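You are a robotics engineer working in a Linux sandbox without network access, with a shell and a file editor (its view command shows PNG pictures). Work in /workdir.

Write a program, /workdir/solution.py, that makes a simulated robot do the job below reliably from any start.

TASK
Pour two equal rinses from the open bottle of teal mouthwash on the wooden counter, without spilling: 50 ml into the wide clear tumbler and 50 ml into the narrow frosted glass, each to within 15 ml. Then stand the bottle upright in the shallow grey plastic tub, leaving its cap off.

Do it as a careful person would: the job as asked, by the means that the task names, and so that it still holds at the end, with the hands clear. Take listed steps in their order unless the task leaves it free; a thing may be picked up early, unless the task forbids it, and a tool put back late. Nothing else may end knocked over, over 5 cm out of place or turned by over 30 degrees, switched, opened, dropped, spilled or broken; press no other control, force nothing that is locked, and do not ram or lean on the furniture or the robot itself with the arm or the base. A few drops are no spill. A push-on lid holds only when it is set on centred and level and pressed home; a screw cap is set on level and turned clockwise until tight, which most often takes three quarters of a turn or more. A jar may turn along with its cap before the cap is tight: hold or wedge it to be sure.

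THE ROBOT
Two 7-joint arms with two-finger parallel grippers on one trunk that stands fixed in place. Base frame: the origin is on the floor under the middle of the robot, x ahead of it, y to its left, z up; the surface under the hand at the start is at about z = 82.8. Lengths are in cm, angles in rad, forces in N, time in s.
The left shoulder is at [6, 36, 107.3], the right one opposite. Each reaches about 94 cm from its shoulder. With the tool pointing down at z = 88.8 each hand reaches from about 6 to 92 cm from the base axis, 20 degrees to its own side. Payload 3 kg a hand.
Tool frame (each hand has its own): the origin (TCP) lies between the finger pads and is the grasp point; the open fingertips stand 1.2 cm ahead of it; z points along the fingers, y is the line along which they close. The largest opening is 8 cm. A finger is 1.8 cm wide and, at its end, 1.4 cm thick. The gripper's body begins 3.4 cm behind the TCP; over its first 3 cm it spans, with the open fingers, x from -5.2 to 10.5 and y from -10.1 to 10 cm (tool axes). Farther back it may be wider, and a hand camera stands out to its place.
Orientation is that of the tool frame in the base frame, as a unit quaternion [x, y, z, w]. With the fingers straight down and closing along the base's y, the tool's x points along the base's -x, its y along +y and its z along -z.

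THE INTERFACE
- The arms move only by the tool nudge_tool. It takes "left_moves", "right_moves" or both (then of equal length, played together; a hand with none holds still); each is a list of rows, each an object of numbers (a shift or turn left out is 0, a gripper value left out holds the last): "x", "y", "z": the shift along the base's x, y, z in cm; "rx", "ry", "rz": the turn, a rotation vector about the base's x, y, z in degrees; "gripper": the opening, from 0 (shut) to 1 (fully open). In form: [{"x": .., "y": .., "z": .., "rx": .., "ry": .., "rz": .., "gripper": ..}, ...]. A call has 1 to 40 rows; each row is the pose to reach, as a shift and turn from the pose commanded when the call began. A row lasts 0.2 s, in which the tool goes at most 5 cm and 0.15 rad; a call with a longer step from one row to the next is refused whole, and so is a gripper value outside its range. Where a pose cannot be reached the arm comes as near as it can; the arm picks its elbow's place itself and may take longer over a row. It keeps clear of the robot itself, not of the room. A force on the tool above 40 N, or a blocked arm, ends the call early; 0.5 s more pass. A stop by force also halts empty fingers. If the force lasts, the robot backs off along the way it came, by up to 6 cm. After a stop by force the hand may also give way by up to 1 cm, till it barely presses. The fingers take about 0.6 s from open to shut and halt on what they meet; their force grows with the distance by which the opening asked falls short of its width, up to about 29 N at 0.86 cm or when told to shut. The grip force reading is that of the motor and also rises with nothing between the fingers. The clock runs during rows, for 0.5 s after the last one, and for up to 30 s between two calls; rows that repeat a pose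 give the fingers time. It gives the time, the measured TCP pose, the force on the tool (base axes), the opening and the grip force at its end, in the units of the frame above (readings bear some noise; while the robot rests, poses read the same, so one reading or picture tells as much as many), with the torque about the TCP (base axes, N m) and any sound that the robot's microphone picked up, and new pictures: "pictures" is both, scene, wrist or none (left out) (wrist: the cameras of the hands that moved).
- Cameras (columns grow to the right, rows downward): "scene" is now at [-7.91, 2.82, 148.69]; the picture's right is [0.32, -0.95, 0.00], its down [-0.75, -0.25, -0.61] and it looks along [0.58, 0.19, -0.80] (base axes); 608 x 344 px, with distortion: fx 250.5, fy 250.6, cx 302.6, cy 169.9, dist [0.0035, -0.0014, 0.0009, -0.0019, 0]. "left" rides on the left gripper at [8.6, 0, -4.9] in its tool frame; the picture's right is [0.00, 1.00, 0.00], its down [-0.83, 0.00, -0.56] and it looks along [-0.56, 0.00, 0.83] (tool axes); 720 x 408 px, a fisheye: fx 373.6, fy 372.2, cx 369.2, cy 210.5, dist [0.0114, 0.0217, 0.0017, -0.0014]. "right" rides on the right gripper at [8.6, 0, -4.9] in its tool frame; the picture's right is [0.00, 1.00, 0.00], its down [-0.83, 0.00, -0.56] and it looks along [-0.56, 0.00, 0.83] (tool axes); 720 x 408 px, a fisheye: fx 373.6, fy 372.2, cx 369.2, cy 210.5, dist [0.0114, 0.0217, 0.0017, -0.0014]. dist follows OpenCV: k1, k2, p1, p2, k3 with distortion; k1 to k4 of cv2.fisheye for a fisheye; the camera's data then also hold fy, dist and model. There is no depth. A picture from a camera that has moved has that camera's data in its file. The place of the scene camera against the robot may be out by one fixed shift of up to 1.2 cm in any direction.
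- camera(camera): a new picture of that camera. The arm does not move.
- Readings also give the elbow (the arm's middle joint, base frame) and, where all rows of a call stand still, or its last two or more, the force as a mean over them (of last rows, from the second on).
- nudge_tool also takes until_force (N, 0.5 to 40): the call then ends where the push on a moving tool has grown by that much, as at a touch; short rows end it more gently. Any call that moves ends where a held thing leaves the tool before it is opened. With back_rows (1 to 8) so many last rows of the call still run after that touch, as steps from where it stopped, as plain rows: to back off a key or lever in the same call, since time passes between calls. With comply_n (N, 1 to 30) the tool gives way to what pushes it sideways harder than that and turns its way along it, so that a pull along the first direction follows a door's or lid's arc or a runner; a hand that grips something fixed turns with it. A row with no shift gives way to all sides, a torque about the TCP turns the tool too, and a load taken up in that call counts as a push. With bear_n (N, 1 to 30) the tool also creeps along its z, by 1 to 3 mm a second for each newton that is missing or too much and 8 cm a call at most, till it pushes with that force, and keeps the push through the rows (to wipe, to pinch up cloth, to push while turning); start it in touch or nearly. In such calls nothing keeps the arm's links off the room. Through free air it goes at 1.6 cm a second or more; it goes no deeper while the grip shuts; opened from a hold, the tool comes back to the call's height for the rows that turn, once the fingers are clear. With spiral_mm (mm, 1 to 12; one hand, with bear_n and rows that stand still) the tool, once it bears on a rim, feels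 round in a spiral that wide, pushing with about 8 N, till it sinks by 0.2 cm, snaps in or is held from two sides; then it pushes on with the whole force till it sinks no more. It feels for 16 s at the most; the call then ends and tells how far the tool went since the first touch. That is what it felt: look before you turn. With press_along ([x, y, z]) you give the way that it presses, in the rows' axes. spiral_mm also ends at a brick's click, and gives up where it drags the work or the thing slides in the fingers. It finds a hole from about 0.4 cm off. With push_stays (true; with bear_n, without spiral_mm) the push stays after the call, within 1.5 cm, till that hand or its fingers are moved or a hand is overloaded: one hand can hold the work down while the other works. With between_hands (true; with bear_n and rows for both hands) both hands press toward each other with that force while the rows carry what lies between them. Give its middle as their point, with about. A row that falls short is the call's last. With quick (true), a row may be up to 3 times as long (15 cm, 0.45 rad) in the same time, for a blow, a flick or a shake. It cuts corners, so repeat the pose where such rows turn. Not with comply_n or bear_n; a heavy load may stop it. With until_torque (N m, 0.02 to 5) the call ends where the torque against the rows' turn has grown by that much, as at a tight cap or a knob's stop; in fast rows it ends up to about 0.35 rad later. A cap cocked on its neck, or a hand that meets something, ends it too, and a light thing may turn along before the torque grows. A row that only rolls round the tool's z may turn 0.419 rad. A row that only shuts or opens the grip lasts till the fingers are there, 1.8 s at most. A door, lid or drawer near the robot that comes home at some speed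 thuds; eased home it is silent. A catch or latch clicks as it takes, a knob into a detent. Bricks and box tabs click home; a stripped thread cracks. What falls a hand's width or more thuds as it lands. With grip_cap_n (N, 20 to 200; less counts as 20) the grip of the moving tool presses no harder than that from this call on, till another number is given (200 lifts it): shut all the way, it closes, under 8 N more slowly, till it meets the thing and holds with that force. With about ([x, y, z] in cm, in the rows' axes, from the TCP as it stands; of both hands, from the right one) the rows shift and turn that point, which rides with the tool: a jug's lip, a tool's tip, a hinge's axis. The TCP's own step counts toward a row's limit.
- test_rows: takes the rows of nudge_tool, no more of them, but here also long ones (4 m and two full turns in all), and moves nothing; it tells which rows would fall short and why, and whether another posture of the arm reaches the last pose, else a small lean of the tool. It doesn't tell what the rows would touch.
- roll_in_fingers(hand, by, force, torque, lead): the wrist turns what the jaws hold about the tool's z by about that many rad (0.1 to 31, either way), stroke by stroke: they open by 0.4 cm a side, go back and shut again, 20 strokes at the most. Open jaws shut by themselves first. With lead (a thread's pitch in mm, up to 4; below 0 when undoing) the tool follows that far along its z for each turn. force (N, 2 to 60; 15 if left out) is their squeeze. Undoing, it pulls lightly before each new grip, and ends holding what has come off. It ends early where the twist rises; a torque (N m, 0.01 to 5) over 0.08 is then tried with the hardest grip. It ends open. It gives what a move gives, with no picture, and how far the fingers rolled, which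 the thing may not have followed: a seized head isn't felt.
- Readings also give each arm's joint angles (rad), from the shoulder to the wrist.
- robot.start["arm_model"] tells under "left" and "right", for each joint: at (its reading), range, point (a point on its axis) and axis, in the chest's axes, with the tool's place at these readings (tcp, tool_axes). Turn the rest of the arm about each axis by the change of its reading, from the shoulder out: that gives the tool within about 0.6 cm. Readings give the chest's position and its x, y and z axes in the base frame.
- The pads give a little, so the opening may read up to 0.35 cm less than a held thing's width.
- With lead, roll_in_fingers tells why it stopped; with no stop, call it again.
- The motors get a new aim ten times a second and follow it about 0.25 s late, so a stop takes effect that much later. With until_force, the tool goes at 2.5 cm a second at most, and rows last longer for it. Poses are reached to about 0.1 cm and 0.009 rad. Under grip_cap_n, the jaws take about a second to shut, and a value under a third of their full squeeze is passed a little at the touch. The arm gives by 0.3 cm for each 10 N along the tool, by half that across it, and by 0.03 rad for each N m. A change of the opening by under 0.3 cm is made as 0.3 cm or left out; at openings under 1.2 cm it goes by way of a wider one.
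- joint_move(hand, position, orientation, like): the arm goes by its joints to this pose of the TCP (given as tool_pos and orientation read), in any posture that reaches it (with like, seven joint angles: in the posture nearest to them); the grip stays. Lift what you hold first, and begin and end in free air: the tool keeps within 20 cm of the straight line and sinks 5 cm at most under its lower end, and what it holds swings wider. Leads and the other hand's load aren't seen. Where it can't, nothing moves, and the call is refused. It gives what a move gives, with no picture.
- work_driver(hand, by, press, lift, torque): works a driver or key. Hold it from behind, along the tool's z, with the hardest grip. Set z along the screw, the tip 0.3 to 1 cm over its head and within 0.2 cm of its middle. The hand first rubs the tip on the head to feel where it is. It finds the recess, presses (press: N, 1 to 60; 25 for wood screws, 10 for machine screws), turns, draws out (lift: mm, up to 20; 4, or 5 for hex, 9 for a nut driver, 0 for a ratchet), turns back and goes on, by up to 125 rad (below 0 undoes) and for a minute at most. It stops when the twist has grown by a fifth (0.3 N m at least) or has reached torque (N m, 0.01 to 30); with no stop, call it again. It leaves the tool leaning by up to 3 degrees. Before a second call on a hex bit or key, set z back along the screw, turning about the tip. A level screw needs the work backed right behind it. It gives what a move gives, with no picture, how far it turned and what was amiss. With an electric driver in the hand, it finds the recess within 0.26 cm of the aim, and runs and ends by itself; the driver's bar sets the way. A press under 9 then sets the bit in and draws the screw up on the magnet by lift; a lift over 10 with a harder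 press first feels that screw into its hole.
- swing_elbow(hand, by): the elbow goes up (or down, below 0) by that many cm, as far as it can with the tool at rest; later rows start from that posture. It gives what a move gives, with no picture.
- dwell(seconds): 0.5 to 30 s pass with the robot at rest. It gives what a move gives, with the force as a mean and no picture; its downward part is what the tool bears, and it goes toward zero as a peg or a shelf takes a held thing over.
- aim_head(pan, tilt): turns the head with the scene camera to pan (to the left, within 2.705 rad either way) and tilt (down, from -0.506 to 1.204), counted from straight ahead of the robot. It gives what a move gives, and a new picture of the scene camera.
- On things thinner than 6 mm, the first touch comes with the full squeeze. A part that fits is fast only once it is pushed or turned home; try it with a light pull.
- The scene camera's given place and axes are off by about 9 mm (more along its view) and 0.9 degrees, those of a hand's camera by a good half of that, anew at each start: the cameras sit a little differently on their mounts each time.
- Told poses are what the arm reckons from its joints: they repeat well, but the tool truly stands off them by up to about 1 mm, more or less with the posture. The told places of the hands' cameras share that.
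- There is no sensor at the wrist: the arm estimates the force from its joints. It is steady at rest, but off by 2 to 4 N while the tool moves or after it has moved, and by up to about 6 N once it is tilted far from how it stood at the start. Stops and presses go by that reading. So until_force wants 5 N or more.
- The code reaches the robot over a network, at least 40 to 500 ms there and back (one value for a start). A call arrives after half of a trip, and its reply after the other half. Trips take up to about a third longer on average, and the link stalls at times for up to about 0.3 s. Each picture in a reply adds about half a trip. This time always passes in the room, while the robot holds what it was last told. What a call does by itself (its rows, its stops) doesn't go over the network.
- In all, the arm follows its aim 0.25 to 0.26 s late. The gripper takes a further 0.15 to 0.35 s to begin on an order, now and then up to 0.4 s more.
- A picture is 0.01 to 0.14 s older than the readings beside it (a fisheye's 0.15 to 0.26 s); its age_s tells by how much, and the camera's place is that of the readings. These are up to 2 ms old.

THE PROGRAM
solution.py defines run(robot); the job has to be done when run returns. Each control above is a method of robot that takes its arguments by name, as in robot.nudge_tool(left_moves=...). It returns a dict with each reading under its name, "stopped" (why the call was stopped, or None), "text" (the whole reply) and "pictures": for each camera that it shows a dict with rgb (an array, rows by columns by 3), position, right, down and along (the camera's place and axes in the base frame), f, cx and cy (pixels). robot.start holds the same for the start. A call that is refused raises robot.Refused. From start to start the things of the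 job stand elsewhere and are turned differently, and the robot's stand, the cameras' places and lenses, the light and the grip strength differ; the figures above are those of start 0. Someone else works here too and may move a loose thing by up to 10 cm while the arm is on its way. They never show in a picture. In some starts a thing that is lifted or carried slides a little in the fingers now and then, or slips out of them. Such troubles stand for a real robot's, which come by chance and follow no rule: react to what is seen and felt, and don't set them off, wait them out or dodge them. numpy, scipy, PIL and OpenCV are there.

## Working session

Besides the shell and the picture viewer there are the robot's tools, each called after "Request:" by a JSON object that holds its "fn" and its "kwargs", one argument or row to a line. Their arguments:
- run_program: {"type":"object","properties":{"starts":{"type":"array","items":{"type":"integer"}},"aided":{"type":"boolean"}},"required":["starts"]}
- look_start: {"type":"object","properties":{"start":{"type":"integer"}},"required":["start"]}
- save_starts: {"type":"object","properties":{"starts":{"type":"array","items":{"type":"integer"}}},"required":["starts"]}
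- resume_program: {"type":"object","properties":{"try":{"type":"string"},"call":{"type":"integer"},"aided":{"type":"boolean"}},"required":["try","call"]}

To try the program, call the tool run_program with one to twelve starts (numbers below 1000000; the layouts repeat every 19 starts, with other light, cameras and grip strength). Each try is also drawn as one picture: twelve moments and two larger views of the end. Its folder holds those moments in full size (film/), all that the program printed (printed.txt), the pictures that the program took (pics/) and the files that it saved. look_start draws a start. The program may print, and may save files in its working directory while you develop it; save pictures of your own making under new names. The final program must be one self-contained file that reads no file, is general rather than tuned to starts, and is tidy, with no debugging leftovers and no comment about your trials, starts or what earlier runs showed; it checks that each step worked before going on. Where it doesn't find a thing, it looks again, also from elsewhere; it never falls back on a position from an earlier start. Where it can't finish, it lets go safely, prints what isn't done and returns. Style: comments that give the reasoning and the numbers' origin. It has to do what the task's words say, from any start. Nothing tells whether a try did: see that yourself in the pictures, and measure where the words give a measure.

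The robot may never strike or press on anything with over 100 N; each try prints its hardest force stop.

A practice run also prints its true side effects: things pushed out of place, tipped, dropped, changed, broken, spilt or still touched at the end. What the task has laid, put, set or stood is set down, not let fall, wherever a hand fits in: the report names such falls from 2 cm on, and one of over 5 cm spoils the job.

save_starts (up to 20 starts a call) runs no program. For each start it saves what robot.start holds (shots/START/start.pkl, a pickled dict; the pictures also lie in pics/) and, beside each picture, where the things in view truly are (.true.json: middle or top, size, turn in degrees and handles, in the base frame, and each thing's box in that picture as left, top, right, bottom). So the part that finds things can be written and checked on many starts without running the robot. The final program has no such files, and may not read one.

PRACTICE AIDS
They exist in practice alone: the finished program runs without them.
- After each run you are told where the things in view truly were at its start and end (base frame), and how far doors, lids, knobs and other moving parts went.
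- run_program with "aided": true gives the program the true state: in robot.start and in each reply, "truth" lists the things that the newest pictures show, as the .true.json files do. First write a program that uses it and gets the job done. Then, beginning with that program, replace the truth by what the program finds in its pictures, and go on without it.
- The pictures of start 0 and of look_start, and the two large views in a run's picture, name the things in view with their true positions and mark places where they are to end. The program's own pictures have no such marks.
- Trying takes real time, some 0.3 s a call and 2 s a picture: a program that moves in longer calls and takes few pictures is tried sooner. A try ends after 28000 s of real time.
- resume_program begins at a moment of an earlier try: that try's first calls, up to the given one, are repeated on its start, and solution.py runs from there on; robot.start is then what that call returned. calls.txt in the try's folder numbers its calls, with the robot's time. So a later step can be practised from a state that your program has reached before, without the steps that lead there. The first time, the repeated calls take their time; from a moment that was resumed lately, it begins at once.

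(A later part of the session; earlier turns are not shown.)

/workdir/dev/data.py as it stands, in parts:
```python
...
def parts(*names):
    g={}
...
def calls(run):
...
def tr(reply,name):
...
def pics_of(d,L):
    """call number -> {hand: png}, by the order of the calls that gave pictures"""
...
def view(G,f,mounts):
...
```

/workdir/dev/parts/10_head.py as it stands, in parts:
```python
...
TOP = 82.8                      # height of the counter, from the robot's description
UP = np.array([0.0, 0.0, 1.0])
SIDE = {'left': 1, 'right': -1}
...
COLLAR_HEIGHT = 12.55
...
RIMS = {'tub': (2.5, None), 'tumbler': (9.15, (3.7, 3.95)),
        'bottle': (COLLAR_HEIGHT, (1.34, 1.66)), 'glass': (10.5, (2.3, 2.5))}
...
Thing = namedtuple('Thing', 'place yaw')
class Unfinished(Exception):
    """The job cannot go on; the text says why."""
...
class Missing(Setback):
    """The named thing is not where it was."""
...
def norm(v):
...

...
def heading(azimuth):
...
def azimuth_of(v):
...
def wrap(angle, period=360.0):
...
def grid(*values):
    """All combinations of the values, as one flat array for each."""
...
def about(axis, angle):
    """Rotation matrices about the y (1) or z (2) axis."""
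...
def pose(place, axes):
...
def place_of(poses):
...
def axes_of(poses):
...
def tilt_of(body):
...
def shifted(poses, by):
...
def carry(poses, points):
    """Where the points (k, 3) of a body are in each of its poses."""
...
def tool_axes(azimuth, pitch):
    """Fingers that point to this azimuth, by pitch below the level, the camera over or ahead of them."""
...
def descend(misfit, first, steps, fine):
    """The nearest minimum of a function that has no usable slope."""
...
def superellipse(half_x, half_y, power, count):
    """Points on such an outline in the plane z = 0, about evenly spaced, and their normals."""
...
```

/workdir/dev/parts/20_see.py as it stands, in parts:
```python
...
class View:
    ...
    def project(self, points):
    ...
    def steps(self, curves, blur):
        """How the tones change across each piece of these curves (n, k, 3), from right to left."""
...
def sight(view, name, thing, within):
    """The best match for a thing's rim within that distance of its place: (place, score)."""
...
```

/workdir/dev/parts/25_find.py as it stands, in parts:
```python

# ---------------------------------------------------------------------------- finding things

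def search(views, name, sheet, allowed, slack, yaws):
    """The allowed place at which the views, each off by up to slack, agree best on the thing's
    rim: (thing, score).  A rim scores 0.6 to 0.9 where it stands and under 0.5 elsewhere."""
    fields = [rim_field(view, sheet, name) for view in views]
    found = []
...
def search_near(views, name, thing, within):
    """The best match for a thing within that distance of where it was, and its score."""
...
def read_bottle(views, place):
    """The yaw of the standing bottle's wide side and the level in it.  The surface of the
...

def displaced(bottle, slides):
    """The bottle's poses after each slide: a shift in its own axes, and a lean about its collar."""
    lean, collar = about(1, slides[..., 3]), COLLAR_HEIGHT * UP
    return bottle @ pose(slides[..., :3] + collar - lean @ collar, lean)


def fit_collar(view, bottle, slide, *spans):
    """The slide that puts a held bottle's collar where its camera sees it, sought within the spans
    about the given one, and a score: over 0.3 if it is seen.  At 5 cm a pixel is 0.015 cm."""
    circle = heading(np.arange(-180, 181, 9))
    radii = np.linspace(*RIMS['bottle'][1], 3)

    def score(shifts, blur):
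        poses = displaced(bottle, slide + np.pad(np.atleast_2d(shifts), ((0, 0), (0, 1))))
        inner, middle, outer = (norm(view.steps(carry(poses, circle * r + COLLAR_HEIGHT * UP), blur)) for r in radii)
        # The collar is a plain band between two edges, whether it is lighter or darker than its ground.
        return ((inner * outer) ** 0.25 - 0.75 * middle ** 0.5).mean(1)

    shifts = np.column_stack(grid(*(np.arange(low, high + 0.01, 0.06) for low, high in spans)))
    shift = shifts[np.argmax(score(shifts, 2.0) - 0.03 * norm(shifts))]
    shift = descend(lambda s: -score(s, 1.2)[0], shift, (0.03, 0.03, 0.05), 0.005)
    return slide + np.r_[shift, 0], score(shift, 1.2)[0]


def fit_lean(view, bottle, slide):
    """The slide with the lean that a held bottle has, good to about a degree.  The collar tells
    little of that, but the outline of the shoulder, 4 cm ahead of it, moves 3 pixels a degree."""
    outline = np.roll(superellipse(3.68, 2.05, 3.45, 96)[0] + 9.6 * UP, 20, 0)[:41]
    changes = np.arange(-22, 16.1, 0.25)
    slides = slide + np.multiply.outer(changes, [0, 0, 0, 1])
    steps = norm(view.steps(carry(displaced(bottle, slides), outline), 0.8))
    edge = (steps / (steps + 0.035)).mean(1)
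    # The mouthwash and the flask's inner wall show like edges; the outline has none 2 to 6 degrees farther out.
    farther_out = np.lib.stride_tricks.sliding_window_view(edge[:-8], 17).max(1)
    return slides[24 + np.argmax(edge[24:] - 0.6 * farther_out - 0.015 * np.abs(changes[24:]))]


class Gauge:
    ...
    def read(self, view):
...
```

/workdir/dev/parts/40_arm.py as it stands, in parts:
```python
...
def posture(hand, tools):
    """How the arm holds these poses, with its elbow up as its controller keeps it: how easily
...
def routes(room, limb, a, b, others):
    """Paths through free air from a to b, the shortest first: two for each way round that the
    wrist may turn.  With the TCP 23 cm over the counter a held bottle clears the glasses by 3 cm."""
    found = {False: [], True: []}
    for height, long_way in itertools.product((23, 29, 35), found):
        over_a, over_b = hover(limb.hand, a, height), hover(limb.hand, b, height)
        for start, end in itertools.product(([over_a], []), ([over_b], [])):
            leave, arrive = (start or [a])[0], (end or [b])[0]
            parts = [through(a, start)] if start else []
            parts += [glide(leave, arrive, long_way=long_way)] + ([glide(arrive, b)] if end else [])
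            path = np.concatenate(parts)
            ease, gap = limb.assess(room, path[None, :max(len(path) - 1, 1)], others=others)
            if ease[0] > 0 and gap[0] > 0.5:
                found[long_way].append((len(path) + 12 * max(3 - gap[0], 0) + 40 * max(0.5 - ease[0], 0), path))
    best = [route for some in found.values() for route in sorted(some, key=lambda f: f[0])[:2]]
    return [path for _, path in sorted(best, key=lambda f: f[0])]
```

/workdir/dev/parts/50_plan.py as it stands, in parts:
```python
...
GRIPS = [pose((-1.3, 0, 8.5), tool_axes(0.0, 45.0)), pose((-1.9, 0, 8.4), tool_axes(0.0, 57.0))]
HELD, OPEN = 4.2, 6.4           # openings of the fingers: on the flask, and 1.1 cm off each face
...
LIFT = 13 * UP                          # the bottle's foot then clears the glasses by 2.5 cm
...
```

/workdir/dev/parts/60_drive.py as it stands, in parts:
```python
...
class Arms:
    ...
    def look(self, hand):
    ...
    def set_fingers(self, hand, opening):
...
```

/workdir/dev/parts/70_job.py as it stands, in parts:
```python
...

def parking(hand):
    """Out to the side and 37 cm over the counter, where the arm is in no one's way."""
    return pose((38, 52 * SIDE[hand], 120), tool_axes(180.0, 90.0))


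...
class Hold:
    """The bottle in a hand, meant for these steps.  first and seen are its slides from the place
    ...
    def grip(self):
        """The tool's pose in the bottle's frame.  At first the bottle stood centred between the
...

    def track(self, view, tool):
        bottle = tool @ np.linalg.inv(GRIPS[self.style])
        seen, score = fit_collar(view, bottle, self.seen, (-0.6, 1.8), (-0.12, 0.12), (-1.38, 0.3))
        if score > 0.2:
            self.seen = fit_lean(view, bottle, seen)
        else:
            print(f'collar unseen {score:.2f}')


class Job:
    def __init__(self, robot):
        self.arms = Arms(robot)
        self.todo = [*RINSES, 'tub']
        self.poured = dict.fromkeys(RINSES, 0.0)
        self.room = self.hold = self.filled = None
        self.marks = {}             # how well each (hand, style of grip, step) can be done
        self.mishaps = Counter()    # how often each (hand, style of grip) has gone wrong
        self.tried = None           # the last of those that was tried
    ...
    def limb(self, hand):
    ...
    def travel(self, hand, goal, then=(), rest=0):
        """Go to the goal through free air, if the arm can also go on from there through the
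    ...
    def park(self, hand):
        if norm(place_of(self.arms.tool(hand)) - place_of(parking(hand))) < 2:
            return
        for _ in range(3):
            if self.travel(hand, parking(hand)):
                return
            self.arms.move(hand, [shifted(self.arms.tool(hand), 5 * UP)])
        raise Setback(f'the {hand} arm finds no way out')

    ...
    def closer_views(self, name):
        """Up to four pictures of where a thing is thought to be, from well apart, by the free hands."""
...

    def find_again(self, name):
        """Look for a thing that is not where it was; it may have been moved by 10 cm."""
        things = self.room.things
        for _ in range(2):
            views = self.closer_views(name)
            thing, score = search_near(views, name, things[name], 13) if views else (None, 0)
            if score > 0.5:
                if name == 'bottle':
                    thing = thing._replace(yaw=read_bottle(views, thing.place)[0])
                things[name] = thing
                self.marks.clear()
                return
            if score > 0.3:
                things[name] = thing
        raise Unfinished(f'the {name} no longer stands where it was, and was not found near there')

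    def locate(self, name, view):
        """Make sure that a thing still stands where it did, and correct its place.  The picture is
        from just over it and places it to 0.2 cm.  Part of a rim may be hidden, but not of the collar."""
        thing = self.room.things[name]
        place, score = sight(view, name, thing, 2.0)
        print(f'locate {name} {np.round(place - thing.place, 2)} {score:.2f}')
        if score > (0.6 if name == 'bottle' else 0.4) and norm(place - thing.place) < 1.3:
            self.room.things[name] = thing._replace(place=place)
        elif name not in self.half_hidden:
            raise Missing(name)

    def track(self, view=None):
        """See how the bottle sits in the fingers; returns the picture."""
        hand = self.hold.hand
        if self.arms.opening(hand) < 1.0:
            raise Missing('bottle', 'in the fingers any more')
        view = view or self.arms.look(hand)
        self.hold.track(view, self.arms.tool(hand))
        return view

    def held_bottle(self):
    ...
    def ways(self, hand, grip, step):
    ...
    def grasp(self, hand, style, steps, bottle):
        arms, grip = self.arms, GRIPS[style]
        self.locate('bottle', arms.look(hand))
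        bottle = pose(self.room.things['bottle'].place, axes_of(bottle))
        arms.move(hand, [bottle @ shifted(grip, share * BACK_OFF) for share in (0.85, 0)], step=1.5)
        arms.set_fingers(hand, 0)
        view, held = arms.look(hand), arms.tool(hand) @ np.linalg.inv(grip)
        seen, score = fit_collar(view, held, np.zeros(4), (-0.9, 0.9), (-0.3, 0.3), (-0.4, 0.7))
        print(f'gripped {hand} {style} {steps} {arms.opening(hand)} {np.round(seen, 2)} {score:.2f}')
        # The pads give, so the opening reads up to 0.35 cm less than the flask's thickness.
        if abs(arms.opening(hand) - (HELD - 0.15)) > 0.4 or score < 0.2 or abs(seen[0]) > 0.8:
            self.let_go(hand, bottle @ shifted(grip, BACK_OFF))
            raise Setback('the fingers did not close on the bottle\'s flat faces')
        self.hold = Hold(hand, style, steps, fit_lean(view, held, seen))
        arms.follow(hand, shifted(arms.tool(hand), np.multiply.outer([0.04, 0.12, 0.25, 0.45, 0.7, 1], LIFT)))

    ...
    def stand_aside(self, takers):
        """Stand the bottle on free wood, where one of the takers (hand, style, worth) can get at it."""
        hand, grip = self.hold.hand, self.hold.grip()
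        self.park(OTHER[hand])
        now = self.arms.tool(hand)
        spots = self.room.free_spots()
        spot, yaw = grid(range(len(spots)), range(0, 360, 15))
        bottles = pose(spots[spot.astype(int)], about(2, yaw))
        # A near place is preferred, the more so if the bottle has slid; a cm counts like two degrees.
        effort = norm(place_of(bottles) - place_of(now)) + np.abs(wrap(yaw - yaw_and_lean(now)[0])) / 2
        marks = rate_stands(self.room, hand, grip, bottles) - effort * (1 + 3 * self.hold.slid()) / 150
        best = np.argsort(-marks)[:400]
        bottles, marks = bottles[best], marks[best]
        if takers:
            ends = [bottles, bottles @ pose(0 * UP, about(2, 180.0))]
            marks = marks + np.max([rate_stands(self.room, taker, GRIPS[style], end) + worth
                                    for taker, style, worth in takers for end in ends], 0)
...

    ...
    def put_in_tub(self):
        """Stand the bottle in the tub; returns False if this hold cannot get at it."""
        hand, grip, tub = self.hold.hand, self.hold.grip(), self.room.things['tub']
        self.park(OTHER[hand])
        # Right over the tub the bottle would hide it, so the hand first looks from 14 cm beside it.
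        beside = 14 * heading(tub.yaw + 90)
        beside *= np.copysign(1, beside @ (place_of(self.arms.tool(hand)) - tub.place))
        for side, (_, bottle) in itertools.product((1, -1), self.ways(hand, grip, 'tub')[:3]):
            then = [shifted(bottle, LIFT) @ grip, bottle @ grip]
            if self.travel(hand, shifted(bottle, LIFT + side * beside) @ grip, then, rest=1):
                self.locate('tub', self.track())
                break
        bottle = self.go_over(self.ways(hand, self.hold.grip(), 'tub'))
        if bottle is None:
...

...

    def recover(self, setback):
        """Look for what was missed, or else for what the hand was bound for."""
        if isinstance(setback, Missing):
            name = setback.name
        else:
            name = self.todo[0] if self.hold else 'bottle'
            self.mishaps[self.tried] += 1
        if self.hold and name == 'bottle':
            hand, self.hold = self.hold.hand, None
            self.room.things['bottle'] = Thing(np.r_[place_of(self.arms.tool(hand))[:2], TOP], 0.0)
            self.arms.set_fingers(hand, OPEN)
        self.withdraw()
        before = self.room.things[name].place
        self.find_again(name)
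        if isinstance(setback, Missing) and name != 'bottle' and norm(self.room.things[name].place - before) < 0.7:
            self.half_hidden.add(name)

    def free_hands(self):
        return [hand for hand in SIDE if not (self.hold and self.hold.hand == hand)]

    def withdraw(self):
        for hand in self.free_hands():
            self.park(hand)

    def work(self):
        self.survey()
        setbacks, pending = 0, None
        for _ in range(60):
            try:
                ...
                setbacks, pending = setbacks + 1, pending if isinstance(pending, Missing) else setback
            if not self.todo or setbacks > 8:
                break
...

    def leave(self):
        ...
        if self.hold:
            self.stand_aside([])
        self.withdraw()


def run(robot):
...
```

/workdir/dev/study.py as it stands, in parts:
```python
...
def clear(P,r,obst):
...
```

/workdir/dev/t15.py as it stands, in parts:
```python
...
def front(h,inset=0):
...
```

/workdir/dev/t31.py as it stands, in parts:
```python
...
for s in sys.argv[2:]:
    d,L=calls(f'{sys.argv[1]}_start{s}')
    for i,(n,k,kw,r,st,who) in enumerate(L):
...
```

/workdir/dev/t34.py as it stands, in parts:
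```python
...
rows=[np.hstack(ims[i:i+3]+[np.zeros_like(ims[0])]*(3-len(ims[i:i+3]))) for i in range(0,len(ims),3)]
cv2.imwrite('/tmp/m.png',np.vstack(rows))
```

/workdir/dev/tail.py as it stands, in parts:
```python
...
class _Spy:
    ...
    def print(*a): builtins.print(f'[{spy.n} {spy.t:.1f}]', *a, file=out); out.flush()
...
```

```bash
cd /workdir/dev; cat > t32.py <<'E'
# holding camera pictures with the tracked collar drawn
from data import *
G=parts(); globals().update(G)
ims=[]
for a in sys.argv[2:]:
    s,n=a.split(':'); n=int(n)
    d,L=calls(f'{sys.argv[1]}_start{s}'); P=pics_of(d,L)
    i=[k for k,l in enumerate(L) if l[0]==n][0]; hold=L[i+1][4]['hold']; h=hold['hand']
    v=view(G,P[n][h],L[i][4]['mounts']); im=cv2.imread(P[n][h]); B=displaced(L[i+1][4]['tools'][h]@np.linalg.inv(GRIPS[hold['style']]),hold['seen'])
    for r in RIMS['bottle'][1]:
        for p in v.project(carry(B,heading(np.arange(0,360,15))*r+COLLAR_HEIGHT*UP)): cv2.circle(im,tuple(p.round().astype(int).tolist()),1,(0,255,0),-1)
    im=im[:,150:590].copy(); cv2.putText(im,a,(5,20),0,.6,(0,0,255),2); ims.append(im)
rows=[np.hstack(ims[i:i+4]+[np.zeros_like(ims[0])]*(4-len(ims[i:i+4]))) for i in range(0,len(ims),4)]
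cv2.imwrite('/tmp/m.png',np.vstack(rows))
E
python t32.py 012 41:66 41:67 41:68 41:69; python - <<'E'
from data import *
for d in sorted(glob.glob('/workdir/runs/01[12]*')):
    d,L=calls(d.split('/')[-1]); C=[]
    for n,k,kw,r,st,who in L:
        if 'set_fingers' in who and 'grasp' in who: break
        b=tr(r,'bottle')
        if b: C.append(b['centre'])
    print(np.ptp(C,axis=0).max().round(1),end=' ')
E
```

```text
0.0 0.0 0.0 0.0 0.0 0.0 0.0 0.0 0.0 0.0 0.0 0.0 0.0 0.0 0.0 0.0 0.0 0.0 0.0 0.0 0.0 0.0 0.0 0.0 
```

View /tmp/m.png

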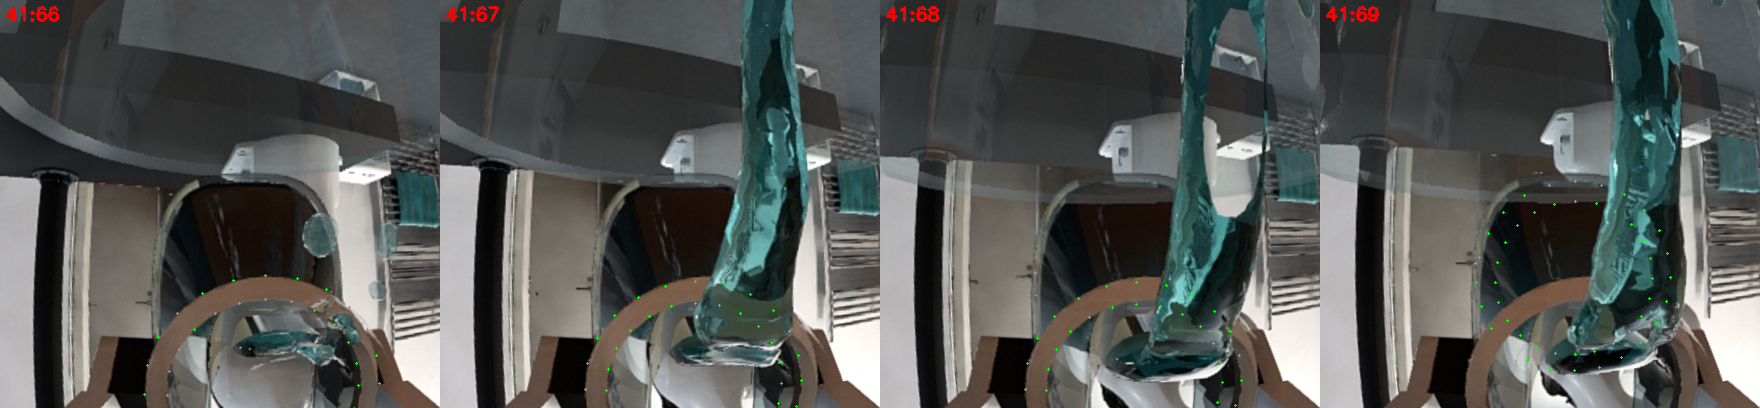

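```bash
cd /workdir/dev; python - <<'E'
p='parts/25_find.py'; s=open(p).read()
a=s.index('def fit_collar('); b=s.index('def fit_lean(')
s=s[:a]+'''def fit_collar(view, bottle, slide, *spans):
    """The slide that puts a held bottle's collar where its camera sees it, sought within the spans
    about the given one, and a score: 0.35 to 0.9 if it is seen.  At 5 cm a pixel is 0.015 cm."""
    circle = heading(np.arange(-180, 181, 9))
    radii = np.linspace(*RIMS['bottle'][1], 3)

    def score(shifts, blur):
        poses = displaced(bottle, slide + np.pad(np.atleast_2d(shifts), ((0, 0), (0, 1))))
        inner, middle, outer = (norm(view.steps(carry(poses, circle * r + COLLAR_HEIGHT * UP), blur)) for r in radii)
        # The collar is a plain band between two edges, whether it is lighter or darker than its
        # ground.  A part that the stream hides does not count against it.
        return np.maximum((inner * outer) ** 0.25 - BAND * middle ** 0.5, 0).mean(1)

    shifts = np.column_stack(grid(*(np.arange(low, high + 0.01, 0.06) for low, high in spans)))
    shift = shifts[np.argmax(score(shifts, 2.0) - 0.03 * norm(shifts))]
    shift = descend(lambda s: -score(s, 1.2)[0], shift, (0.03, 0.03, 0.05), 0.005)
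    return slide + np.r_[shift, 0], score(shift, 1.2)[0]


BAND = 0.75
'''+s[b:]
open(p,'w').write(s)
E
cat > t41.py <<'E'
# collar scores: at the true place and the best one elsewhere
from data import *
G=parts(); globals().update(G)
from multiprocessing import Pool
def one(d):
    d,L=calls(d.split('/')[-1]); P=pics_of(d,L); out=[]
    for i,(n,k,kw,r,st,who) in enumerate(L[:-1]):
        hold=L[i+1][4]['hold']; b=tr(r,'bottle')
        if not hold or not b or n not in P or hold['hand'] not in P[n]: continue
        h=hold['hand']; tool=pose(r[h+'_tool_pos'],Rotation.from_quat(r[h+'_orientation']).as_matrix()) if h+'_tool_pos' in r else st['tools'][h]
        out.append(dict(run=d.split('/')[-1],n=n,f=P[n][h],mounts=st['mounts'],tool=tool,style=hold['style'],hand=h,first='grasp' in who[:2],centre=b['centre'],tilt=b['tilt'],who=who[1:3]))
    return out
if __name__=='__main__':
    R=sum(map(one,sorted(glob.glob('/workdir/runs/01[12]*'))),[]); pickle.dump(R,open('held2.pkl','wb')); print(len(R))
E
python t41.py; cat > t42.py <<'E'
from data import *
import time
G=parts(); globals().update(G)
for a in sys.argv[2:]:
    k,v=a.split('='); G[k]=float(v)
from multiprocessing import Pool
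R=pickle.load(open('held2.pkl','rb'))
def one(run):
    E=[]; msgs=[]
    for r in R:
        if r['run']!=run: continue
        v=view(G,r['f'],r['mounts']); B0=r['tool']@np.linalg.inv(GRIPS[r['style']]); t=time.time()
        if r['first']: seen,sc=fit_collar(v,B0,np.zeros(4),(-.9,.9),(-.3,.3),(-.4,.7)); H=Hold(r['hand'],r['style'],[],fit_lean(v,B0,seen)); G['SC']=(sc,)
        else: H.track(v,r['tool'])
        t=time.time()-t
        B=r['tool']@np.linalg.inv(H.grip()); e=(carry(B,7.3*UP[None])[0]-r['centre'])@axes_of(B); de=tilt_of(B)-r['tilt']
        E.append((norm(e),de,max(G['SC']),t))
        if norm(e)>.6 or abs(de)>4 or max(G['SC'])<.25: msgs.append(f"   {r['n']} err {e.round(2)} tilt {r['tilt']} {de:.1f} sc {np.round(G['SC'],2)}")
    E=np.array(E); return '%s pos %.2f %.2f lean %.1f %.1f score %.2f t %.2f'%(run,np.sqrt((E[:,0]**2).mean()),E[:,0].max(),np.sqrt((E[:,1]**2).mean()),np.abs(E[:,1]).max(),E[:,2].min(),E[:,3].mean())+''.join('\n'+m for m in msgs[:5])
import fnmatch
with Pool(2) as p: print('\n'.join(p.map(one,[x for x in sorted({r['run'] for r in R}) if fnmatch.fnmatch(x,sys.argv[1])],1)))
E
python - <<'E'
p='/workdir/dev/parts/70_job.py'; s=open(p).read()
a=s.index('    def track(self, view, tool):'); b=s.index('class Job:')
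s=s[:a]+'''    def track(self, view, tool):
        """Follow the bottle's slides.  It mostly sits still, so another place has to match clearly better."""
        bottle = tool @ np.linalg.inv(GRIPS[self.style])
        seen, score = fit_collar(view, bottle, self.seen, (-0.18, 0.18), (0, 0), (-0.18, 0.18))
        anywhere = np.r_[self.first[0], self.seen[1], self.first[2], self.seen[3]]
        other, rival = fit_collar(view, bottle, anywhere, (-1.2, 2.7), (-0.06, 0.06), (-2.1, 0.42))
        global SC; SC = score, rival
        if rival > score + 0.08:
            seen, score = other, rival
        if score > 0.22:
            self.seen = fit_lean(view, bottle, seen)
        else:
            print(f'collar unseen {score:.2f}')


'''+s[b:]
open(p,'w').write(s)
E
export OMP_NUM_THREADS=1; time python t42.py '*'
```

```text
1068
collar unseen 0.22
011_start0 pos 0.24 0.35 lean 0.6 1.4 score 0.35 t 0.18
011_start1 pos 0.11 0.22 lean 0.5 1.5 score 0.39 t 0.18
011_start10 pos 0.20 0.63 lean 1.8 5.8 score 0.25 t 0.18
   141 err [-0.4  -0.06  0.24] tilt 91 5.6 sc [0.27 0.27]
   142 err [-0.44 -0.09  0.39] tilt 92 5.7 sc [0.26 0.26]
   143 err [-0.5  -0.12  0.37] tilt 92 5.8 sc [0.26 0.27]
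   144 err [-0.47 -0.09  0.31] tilt 93 5.2 sc [0.25 0.25]
011_start11 pos 0.19 0.33 lean 0.8 3.0 score 0.44 t 0.18
011_start14 pos 0.09 0.15 lean 0.4 0.9 score 0.44 t 0.18
011_start2 pos 0.20 0.32 lean 0.6 2.0 score 0.28 t 0.19
011_start4 pos 0.19 0.43 lean 0.5 1.1 score 0.43 t 0.19
011_start5 pos 0.13 0.24 lean 0.8 3.5 score 0.27 t 0.18
011_start6 pos 0.15 0.30 lean 0.5 1.1 score 0.36 t 0.18
011_start7 pos 0.19 0.28 lean 0.6 1.2 score 0.31 t 0.19
011_start8 pos 0.14 0.22 lean 0.4 1.2 score 0.32 t 0.19
011_start9 pos 0.29 0.71 lean 1.1 4.1 score 0.28 t 0.19
   95 err [-0.54 -0.09  0.45] tilt 30 4.1 sc [0.23 0.28]
012_start14 pos 0.10 0.15 lean 0.7 1.7 score 0.36 t 0.19
012_start21 pos 0.18 0.31 lean 0.7 1.8 score 0.31 t 0.18
012_start23 pos 0.14 0.26 lean 0.6 1.2 score 0.22 t 0.19
   42 err [0.06 0.07 0.13] tilt 81 0.0 sc [0.23 0.23]
   43 err [0.05 0.07 0.08] tilt 83 0.1 sc [0.22 0.22]
012_start31 pos 0.16 0.62 lean 0.9 3.1 score 0.29 t 0.19
   143 err [-0.44  0.07  0.44] tilt 4 -1.9 sc [0.33 0.34]
012_start32 pos 0.10 0.18 lean 0.5 1.0 score 0.37 t 0.19
012_start34 pos 0.11 0.24 lean 0.9 2.7 score 0.37 t 0.19
012_start35 pos 0.19 0.52 lean 1.2 2.8 score 0.33 t 0.19
012_start36 pos 0.29 0.45 lean 0.7 2.4 score 0.35 t 0.18
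012_start37 pos 0.20 0.37 lean 0.4 0.9 score 0.35 t 0.18
012_start40 pos 0.24 0.35 lean 0.4 0.9 score 0.41 t 0.18
012_start41 pos 0.10 0.22 lean 0.5 1.3 score 0.25 t 0.18
012_start48 pos 0.13 0.27 lean 0.9 3.5 score 0.28 t 0.18
real	1m46.651s
user	3m10.355s
sys	0m17.976s
```

```bash
cd /workdir/dev; cat > t43.py <<'E'
from data import *
G=parts(); globals().update(G)
R=pickle.load(open('held2.pkl','rb')); ims=[]
for a in sys.argv[1:]:
    run,n=a.split(':'); Q=[r for r in R if r['run']==run and r['n']<=int(n)]; k=max(i for i,r in enumerate(Q) if r['first']); Q=[Q[k]]+Q[max(k+1,len(Q)-5):]
    for r in Q:
        v=view(G,r['f'],r['mounts']); B0=r['tool']@np.linalg.inv(GRIPS[r['style']])
        if r['first']: seen,sc=fit_collar(v,B0,np.zeros(4),(-.9,.9),(-.3,.3),(-.4,.7)); H=Hold(r['hand'],r['style'],[],fit_lean(v,B0,seen)); G['SC']=(sc,)
        else: H.track(v,r['tool'])
        print(r['n'],r['who'],H.seen.round(2),np.round(G['SC'],2))
    im=cv2.resize(cv2.imread(r['f']),None,fx=1.5,fy=1.5); B=displaced(B0,H.seen)
    for q in RIMS['bottle'][1]:
        for p in v.project(carry(B,heading(np.arange(0,360,10))*q+COLLAR_HEIGHT*UP)): cv2.circle(im,tuple((p*1.5).round().astype(int).tolist()),1,(0,255,0),-1)
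    ims.append(im[100:,260:840])
cv2.imwrite('/tmp/m.png',np.hstack(ims))
E
python t43.py 011_start9:95 012_start31:143 011_start10:143
```

```text
89 ['grasp', 'take'] [ 0.11 -0.16  0.02 -0.75] [0.58]
91 ['track', 'advance'] [ 0.04 -0.17  0.06 -0.75] [0.56 0.56]
95 ['track', 'pour'] [ 0.18 -0.13  0.44  3.  ] [0.23 0.28]
108 ['grasp', 'take'] [ 0.08  0.1   0.22 -0.25] [0.57]
131 ['follow_in_view', 'dose'] [ 0.12  0.06  0.39 -0.25] [0.37 0.37]
132 ['follow_in_view', 'dose'] [ 0.12  0.08  0.39 -0.25] [0.36 0.36]
133 ['follow_in_view', 'dose'] [ 0.12  0.09  0.36 -0.25] [0.37 0.4 ]
137 ['track', 'advance'] [ 0.08  0.12  0.26 -0.5 ] [0.46 0.43]
143 ['track', 'set_down'] [-0.05  0.14 -0.04  1.  ] [0.32 0.33]
121 ['grasp', 'take'] [0.12 0.2  0.16 0.25] [0.37]
139 ['follow_in_view', 'dose'] [0.14 0.05 0.29 0.  ] [0.29 0.33]
140 ['follow_in_view', 'dose'] [0.14 0.09 0.26 3.5 ] [0.32 0.33]
141 ['follow_in_view', 'dose'] [0.15 0.07 0.35 3.5 ] [0.29 0.27]
142 ['follow_in_view', 'dose'] [0.17 0.07 0.48 5.5 ] [0.27 0.27]
143 ['follow_in_view', 'dose'] [0.16 0.07 0.55 5.75] [0.26 0.28]
```

View /tmp/m.png

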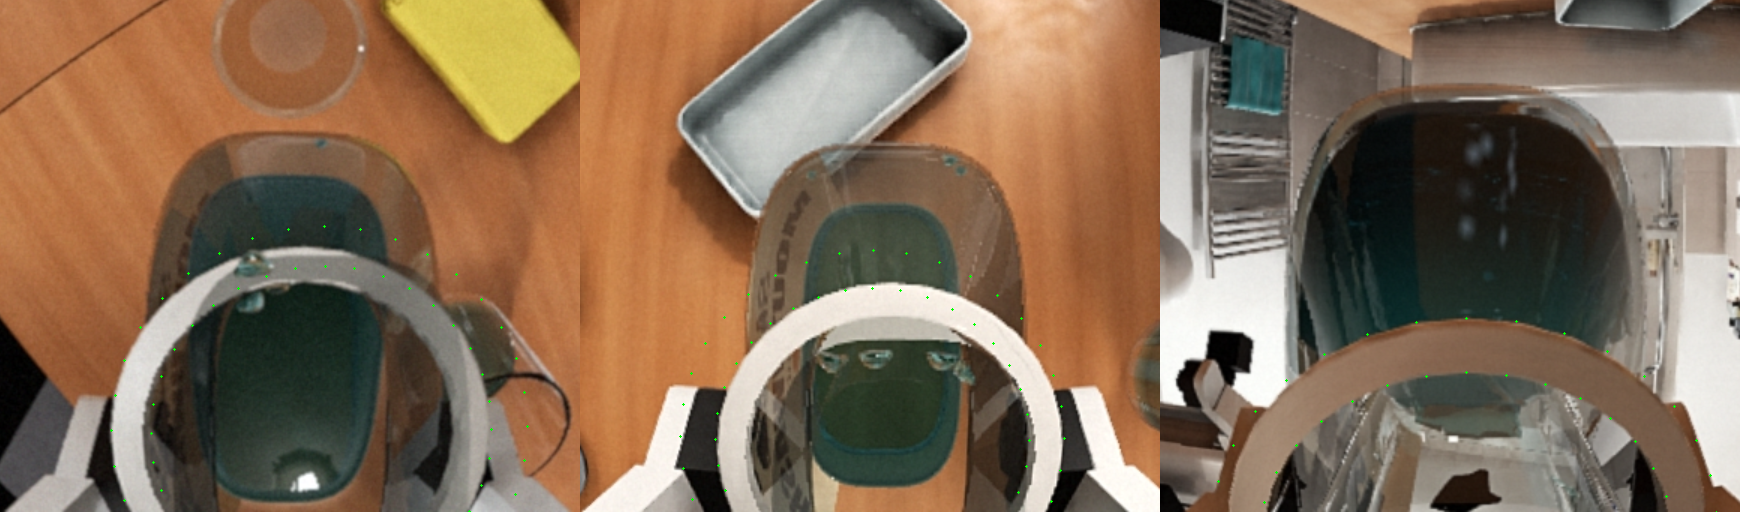

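```bash
cd /workdir/dev; python - <<'E'
p='parts/25_find.py'; s=open(p).read()
s=s.replace("""    shifts = np.column_stack(grid(*(np.arange(low, high + 0.01, 0.06) for low, high in spans)))
""","""    shifts = np.column_stack(grid(*(np.arange(low, high + 0.01, d) for (low, high), d in zip(spans, (0.06, 0.06, 0.15)))))
""")
s=s.replace("BAND * middle","0.75 * middle").replace("\n\nBAND = 0.75\n","")
open(p,'w').write(s)
p='parts/70_job.py'; s=open(p).read()
s=s.replace("(-0.18, 0.18), (0, 0), (-0.18, 0.18))","(-0.12, 0.12), (-0.12, 0.12), (-0.15, 0.15))")
s=s.replace("anywhere = np.r_[self.first[0], self.seen[1], self.first[2], self.seen[3]]","anywhere = np.r_[self.first[:3], self.seen[3]]")
s=s.replace("(-1.2, 2.7), (-0.06, 0.06), (-2.1, 0.42))","(-1.2, 2.7), (-0.3, 0.3), (-2.1, 0.45))")
open(p,'w').write(s)
E
sed -n '/def fit_collar/,/def fit_lean/p' parts/25_find.py | tail -9; export OMP_NUM_THREADS=1; python t42.py '*' | awk '/^0/{split($0,a," "); if (a[4]>.45||a[7]>3.5||a[9]<.27) print; next}{print}'
```

```text
        # The collar is a plain band between two edges, whether it is lighter or darker than its
        # ground.  A part that the stream hides does not count against it.
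        return np.maximum((inner * outer) ** 0.25 - 0.75 * middle ** 0.5, 0).mean(1)

    shifts = np.column_stack(grid(*(np.arange(low, high + 0.01, d) for (low, high), d in zip(spans, (0.06, 0.06, 0.15)))))
    shift = shifts[np.argmax(score(shifts, 2.0) - 0.03 * norm(shifts))]
    shift = descend(lambda s: -score(s, 1.2)[0], shift, (0.03, 0.03, 0.05), 0.005)
    return slide + np.r_[shift, 0], score(shift, 1.2)[0]
def fit_lean(view, bottle, slide):
collar unseen 0.22
012_start23 pos 0.15 0.25 lean 0.6 1.2 score 0.22 t 0.25
   42 err [0.11 0.06 0.17] tilt 81 -0.4 sc [0.23 0.23]
   43 err [0.09 0.07 0.12] tilt 83 -0.4 sc [0.22 0.21]
012_start34 pos 0.11 0.25 lean 1.1 4.2 score 0.36 t 0.25
   41 err [-0.23  0.01  0.1 ] tilt 78 4.2 sc [0.38 0.38]
012_start41 pos 0.10 0.17 lean 0.5 1.0 score 0.25 t 0.26
012_start48 pos 0.17 0.43 lean 1.0 4.1 score 0.28 t 0.25
   43 err [ 0.4  -0.    0.16] tilt 79 -4.1 sc [0.33 0.35]
```

```bash
cd /workdir/dev; cat > t44.py <<'E'
from data import *
G=parts(); globals().update(G)
ring=superellipse(3.68,2.05,3.45,72)[0]; ring=np.vstack([ring,ring[:1]])+9.6*UP
def fit_yaw(view,thing,span=30):
    yaws=thing.yaw+np.arange(-span,span+.1,1.0); best=None
    dx,dy=grid(*[np.arange(-.2,.21,.1)]*2)
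    P=pose(thing.place+np.c_[dx,dy,0*dx][:,None],about(2,yaws)).reshape(-1,4,4)
    st=norm(view.steps(carry(P,ring),1.0)); e=(st/(st+.035)).mean(1).reshape(len(dx),-1).max(0)
    return yaws[e.argmax()],e.max(),e.min()
for d in sorted(glob.glob('/workdir/runs/01[12]*')):
    d,L=calls(d.split('/')[-1]); P=pics_of(d,L); line=d[-11:]
    for i,(n,k,kw,r,st,who) in enumerate(L[:-3]):
        if k=='camera' and who[1]=='grasp' and 'set_fingers' in L[i+2][5]:
            t=Thing(*L[i+1][4]['things']['bottle']); b=tr(r,'bottle'); v=view(G,P[n][kw['camera']],st['mounts'])
            y,s,m=fit_yaw(v,t,90); line+=' | %.0f %.0f %.2f/%.2f'%(wrap(t.yaw-b['yaw'],180),wrap(y-b['yaw'],180),s,m)
            if 'start36' in d: line+=' (%.2f)'%L[i+2][3][kw['camera']+'_gripper_width']
    print(line)
E
python t44.py
```

```text
/011_start0 | 0 -2 0.90/0.61 | 0 -4 0.55/0.42 | 1 -2 0.90/0.61
/011_start1 | -0 1 0.90/0.62
011_start10 | 3 0 0.90/0.46 | -0 -0 0.85/0.49 | -0 4 0.50/0.31 | -0 -0 0.85/0.49 | -0 -1 0.83/0.50 | 0 0 0.89/0.48
011_start11 | 0 1 0.89/0.46
011_start14 | -1 1 0.91/0.51
/011_start2 | -1 -1 0.89/0.52 | 0 1 0.90/0.54 | 0 -1 0.52/0.33 | -0 -0 0.91/0.53
/011_start4 | 0 1 0.86/0.46
/011_start5 | -1 -0 0.91/0.61
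/011_start6 | 1 -0 0.90/0.55 | 1 -1 0.89/0.49 | -0 -0 0.88/0.50
/011_start7 | 1 2 0.88/0.54
/011_start8 | -1 1 0.90/0.53 | 0 1 0.92/0.50
/011_start9 | 1 1 0.89/0.55 | -0 -0 0.87/0.56
012_start14 | -1 1 0.91/0.51
012_start21 | -1 -0 0.87/0.46 | -1 1 0.87/0.48 | 0 -1 0.87/0.49
012_start23 | -0 1 0.87/0.55
012_start31 | 0 1 0.90/0.53 | 0 0 0.88/0.50 | 0 0 0.87/0.50 | 0 0 0.86/0.49
012_start32 | -1 1 0.91/0.54
012_start34 | -1 -1 0.90/0.53
012_start35 | 1 0 0.89/0.58 | 1 1 0.89/0.47
012_start36 | -1 1 0.88/0.52 (4.13) | -1 -0 0.51/0.33 (6.43) | -12 -1 0.87/0.48 (4.37) | -11 -4 0.50/0.34 (6.35) | -1 -0 0.88/0.51 (4.10) | 0 -1 0.88/0.47 (4.13) | 0 1 0.90/0.52 (4.08) | 0 0 0.55/0.34 (6.40) | -6 -1 0.90/0.51 (4.24)
012_start37 | 7 2 0.90/0.60
012_start40 | -1 0 0.87/0.52 | -1 1 0.90/0.47
012_start41 | 0 0 0.85/0.45 | 3 -0 0.88/0.46
012_start48 | 6 2 0.86/0.47 | 3 -1 0.88/0.49
```

```bash
cd /workdir/dev; python - <<'E'
p='parts/25_find.py'; s=open(p).read()
s=s.replace('''def displaced(bottle, slides):''','''def shoulder_score(view, bottles, outline, blur):
    """For each of the bottle's poses, what share of this part of SHOULDER lies on an edge."""
    steps = norm(view.steps(carry(bottles, outline), blur))
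    return (steps / (steps + 0.035)).mean(1)


def fit_yaw(view, place):
    """The yaw of a standing bottle that is seen from just above, to 2 degrees."""
    yaws, x, y = grid(range(180), *[np.linspace(-0.2, 0.2, 5)] * 2)
    bottles = pose(place + np.column_stack([x, y, 0 * x]), about(2, yaws))
    return yaws[np.argmax(shoulder_score(view, bottles, SHOULDER, 1.0))]


def displaced(bottle, slides):''')
s=s.replace('''    outline = np.roll(superellipse(3.68, 2.05, 3.45, 96)[0] + 9.6 * UP, 20, 0)[:41]
''','')
s=s.replace('''    steps = norm(view.steps(carry(displaced(bottle, slides), outline), 0.8))
    edge = (steps / (steps + 0.035)).mean(1)
''','''    edge = shoulder_score(view, displaced(bottle, slides), SHOULDER[28:69], 0.8)
''')
s=s.replace('''# ---------------------------------------------------------------------------- finding things
''','''# ---------------------------------------------------------------------------- finding things

# The flask's outline as a camera over its mouth sees it, from the back round by the front.
SHOULDER = superellipse(3.68, 2.05, 3.45, 96)[0][np.arange(-48, 49)] + 9.6 * UP

''')
s=s.replace('''    shifts = np.column_stack(grid(*(np.arange(low, high + 0.01, d) for (low, high), d in zip(spans, (0.06, 0.06, 0.15)))))
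''','''    tries = (np.arange(low, high + 0.01, step) for (low, high), step in zip(spans, (0.06, 0.06, 0.15)))
    shifts = np.column_stack(grid(*tries))
''')
open(p,'w').write(s)

p='parts/40_arm.py'; s=open(p).read()
s=s.replace('''    found = {False: [], True: []}
''','''    # An arm that has once been stretched straight does not bend back by itself.
    if posture(limb.hand, b)[0] <= 0:
        return []
    found = {False: [], True: []}
''')
open(p,'w').write(s)

p='parts/70_job.py'; s=open(p).read()
s=s.replace("        global SC; SC = score, rival\n","").replace("if score > 0.22:","if score > 0.2:")
s=s.replace('''def parking(hand):
    """Out to the side and 37 cm over the counter, where the arm is in no one's way."""
    return pose((38, 52 * SIDE[hand], 120), tool_axes(180.0, 90.0))
''','''def parking(hand, pitch=90.0):
    """Out to the side and 37 cm over the counter, where the arm is in no one's way."""
    return pose((38, 52 * SIDE[hand], 120), tool_axes(180.0, pitch))
''')
s=s.replace('''            if self.travel(hand, parking(hand)):
''','''            if self.travel(hand, parking(hand, 90.0 if hand in self.free_hands() else 70.0)):
''')
a=s.index('    def find_again(self, name):'); b=s.index('    def track(self, view=None):')
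s=s[:a]+'''    def find_again(self, name):
        """Look for a thing up to 13 cm from where it was; returns whether it was found."""
        things = self.room.things
        for _ in range(2):
            views = self.closer_views(name)
            thing, score = search_near(views, name, things[name], 13) if views else (None, 0)
            if score > 0.3:
                things[name] = thing._replace(yaw=read_bottle(views, thing.place)[0]) if name == 'bottle' else thing
                self.marks.clear()
            if score > 0.5:
                return True
        return False

    def locate(self, name, view):
        """Make sure that a thing still stands where it did, and correct its place.  The picture is
        from just over it and places it to 0.2 cm.  Part of a rim may be hidden, but not of the collar."""
        thing = self.room.things[name]
        place, score = sight(view, name, thing, 2.0)
        print(f'locate {name} {np.round(place - thing.place, 2)} {score:.2f}')
        if score > (0.6 if name == 'bottle' else 0.4) and norm(place - thing.place) < 1.3:
            self.room.things[name] = Thing(place, fit_yaw(view, place) if name == 'bottle' else thing.yaw)
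        elif name not in self.half_hidden:
            raise Missing(name)

'''+s[b:]
s=s.replace('''        bottle = pose(self.room.things['bottle'].place, axes_of(bottle))
''','''        seen = self.room.things['bottle']
        swing = wrap(seen.yaw - azimuth_of(bottle[:3, 0]), 180)
        print(f'swing {swing:.0f}')
        if abs(swing) > 10:
            return
        bottle = pose(seen.place, about(2, swing) @ axes_of(bottle))
''')
s=s.replace('''        # Right over the tub the bottle would hide it, so the hand first looks from 14 cm beside it.
        beside = 14 * heading(tub.yaw + 90)
        beside *= np.copysign(1, beside @ (place_of(self.arms.tool(hand)) - tub.place))
        for side, (_, bottle) in itertools.product((1, -1), self.ways(hand, grip, 'tub')[:3]):
            then = [shifted(bottle, LIFT) @ grip, bottle @ grip]
            if self.travel(hand, shifted(bottle, LIFT + side * beside) @ grip, then, rest=1):
                self.locate('tub', self.track())
                break
''','''        # Right over the tub the bottle would hide it, so the hand first looks from beside or behind it.
        looks = [(shifted(bottle, LIFT + axes_of(bottle) @ aside) @ grip, bottle)
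                 for _, bottle in self.ways(hand, grip, 'tub')[:3] for aside in ((0, 14, 0), (0, -14, 0), (-17, 0, 0))]
        here = place_of(self.arms.tool(hand))
        for tool, bottle in sorted(looks, key=lambda l: norm(place_of(l[0]) - here) - 20 * posture(hand, l[0])[0]):
            if self.travel(hand, tool, [shifted(bottle, LIFT) @ grip, bottle @ grip], rest=1):
                self.locate('tub', self.track())
                break
''')
s=s.replace("hand, grip, tub = self.hold.hand, self.hold.grip(), self.room.things['tub']","hand, grip = self.hold.hand, self.hold.grip()")
a=s.index('    def recover(self, setback):'); b=s.index('    def free_hands(self):')
s=s[:a]+'''    def recover(self, setback):
        """Look for what was missed, or else for what the hand was bound for."""
        things, missed = self.room.things, isinstance(setback, Missing)
        name = setback.name if missed else self.todo[0] if self.hold else 'bottle'
        self.mishaps[self.tried] += not missed
        if self.hold and name == 'bottle':
            # A bottle that slipped as it was lifted stands right under the hand.
            hand, last, self.hold = self.hold.hand, self.held_bottle(), None
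            things[name] = Thing(np.r_[place_of(last)[:2], TOP], 0.0)
            self.arms.set_fingers(hand, OPEN)
            return self.locate(name, self.arms.look(hand))
        for hand in sorted(SIDE, key=lambda hand: hand not in self.free_hands()):
            self.park(hand)
        before = things[name].place
        if not self.find_again(name) and missed:
            raise Unfinished(f'the {name} no longer stands where it was, and was not found near there')
        if missed and name != 'bottle' and norm(things[name].place - before) < 0.7:
            self.half_hidden.add(name)

'''+s[b:]
s=s.replace("for _ in range(60):","for _ in range(80):").replace("setbacks > 8","setbacks > 15")
s=s.replace('''    def withdraw(self):
        for hand in self.free_hands():
            self.park(hand)

''','').replace('''            self.stand_aside([])
        self.withdraw()
''','''            self.stand_aside([])
        for hand in SIDE:
            self.park(hand)
''')
open(p,'w').write(s)
E
./build.sh dev; python lint.py | grep -v "unused local\|attribute"; python t27.py 012 41 31 32 14 34 35 37 21 23 40 48; cat t29.py
```

```text
long 1336 131
1448 lines
# reference volumes from inspection close-ups -> ref.pkl ; t29.py PREFIX starts
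from t23 import *
import os
ref=pickle.load(open('ref.pkl','rb')) if os.path.exists('ref.pkl') else {}
ims=[]
for s in sys.argv[2:]:
    run=f'{sys.argv[1]}_start{s}'; d,L=calls(run); P=pics_of(d,L); line=f'{s:>3} '
    for name in RINSES:
        ns=[int(l[1:].split()[0]) for l in open(d+'/log.txt') if 'inspect '+name in l]
        if not ns: continue
        n=ns[0]; st=L[n-1][4]; v=view(G,P[n][list(P[n])[0]],st['mounts']); t=tr(L[n-1][3],name); p=np.r_[t['centre'][:2],TOP] if t else st['things'][name][0]
        f,r,g=HOLLOWS[name]; Z=np.arange(-.4,6.5,.01); arc=heading(azimuth_of(p-place_of(v.pose()))+np.arange(-40,41,2.))
        px=v.project(p+Z[:,None,None]*UP-np.multiply.outer(r+g*(Z-f),arc)); near=np.median(sample(v.rgb,px),1)
        gr=ndimage.gaussian_filter1d(near,3,axis=0,order=1); pk=lambda g,a,b:Z[np.argmax(np.where((Z>a)&(Z<b),g,-9e9))]
        if name=='tumbler':
            top=pk(gr[:,0],1.9,3.4); lo=pk(-(gr[:,0]-gr[:,2]),.8,1.5)
        else:
            top=pk(gr[:,0]*2-gr[:,2],3.4,6); lo=pk(-(gr[:,0]-gr[:,2]),.3,1.2)
        dd=top-lo; vol=np.pi*(r+g*dd/2)**2*dd; ref[run,name]=vol; line+=f'{name} {lo:.2f}-{top:.2f} {vol:.0f} (gauge {st["poured"][name]:.0f})  '
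        im=sample(v.rgb,px)[::-2].astype(np.uint8); im=np.repeat(im,2,1)
        for z in(lo,top): im[int((6.5-z)/.02),:12]=(255,0,0)
        ims.append(im)
    print(line)
pickle.dump(ref,open('ref.pkl','wb')); sheet('/tmp/m.png',ims,22)
```

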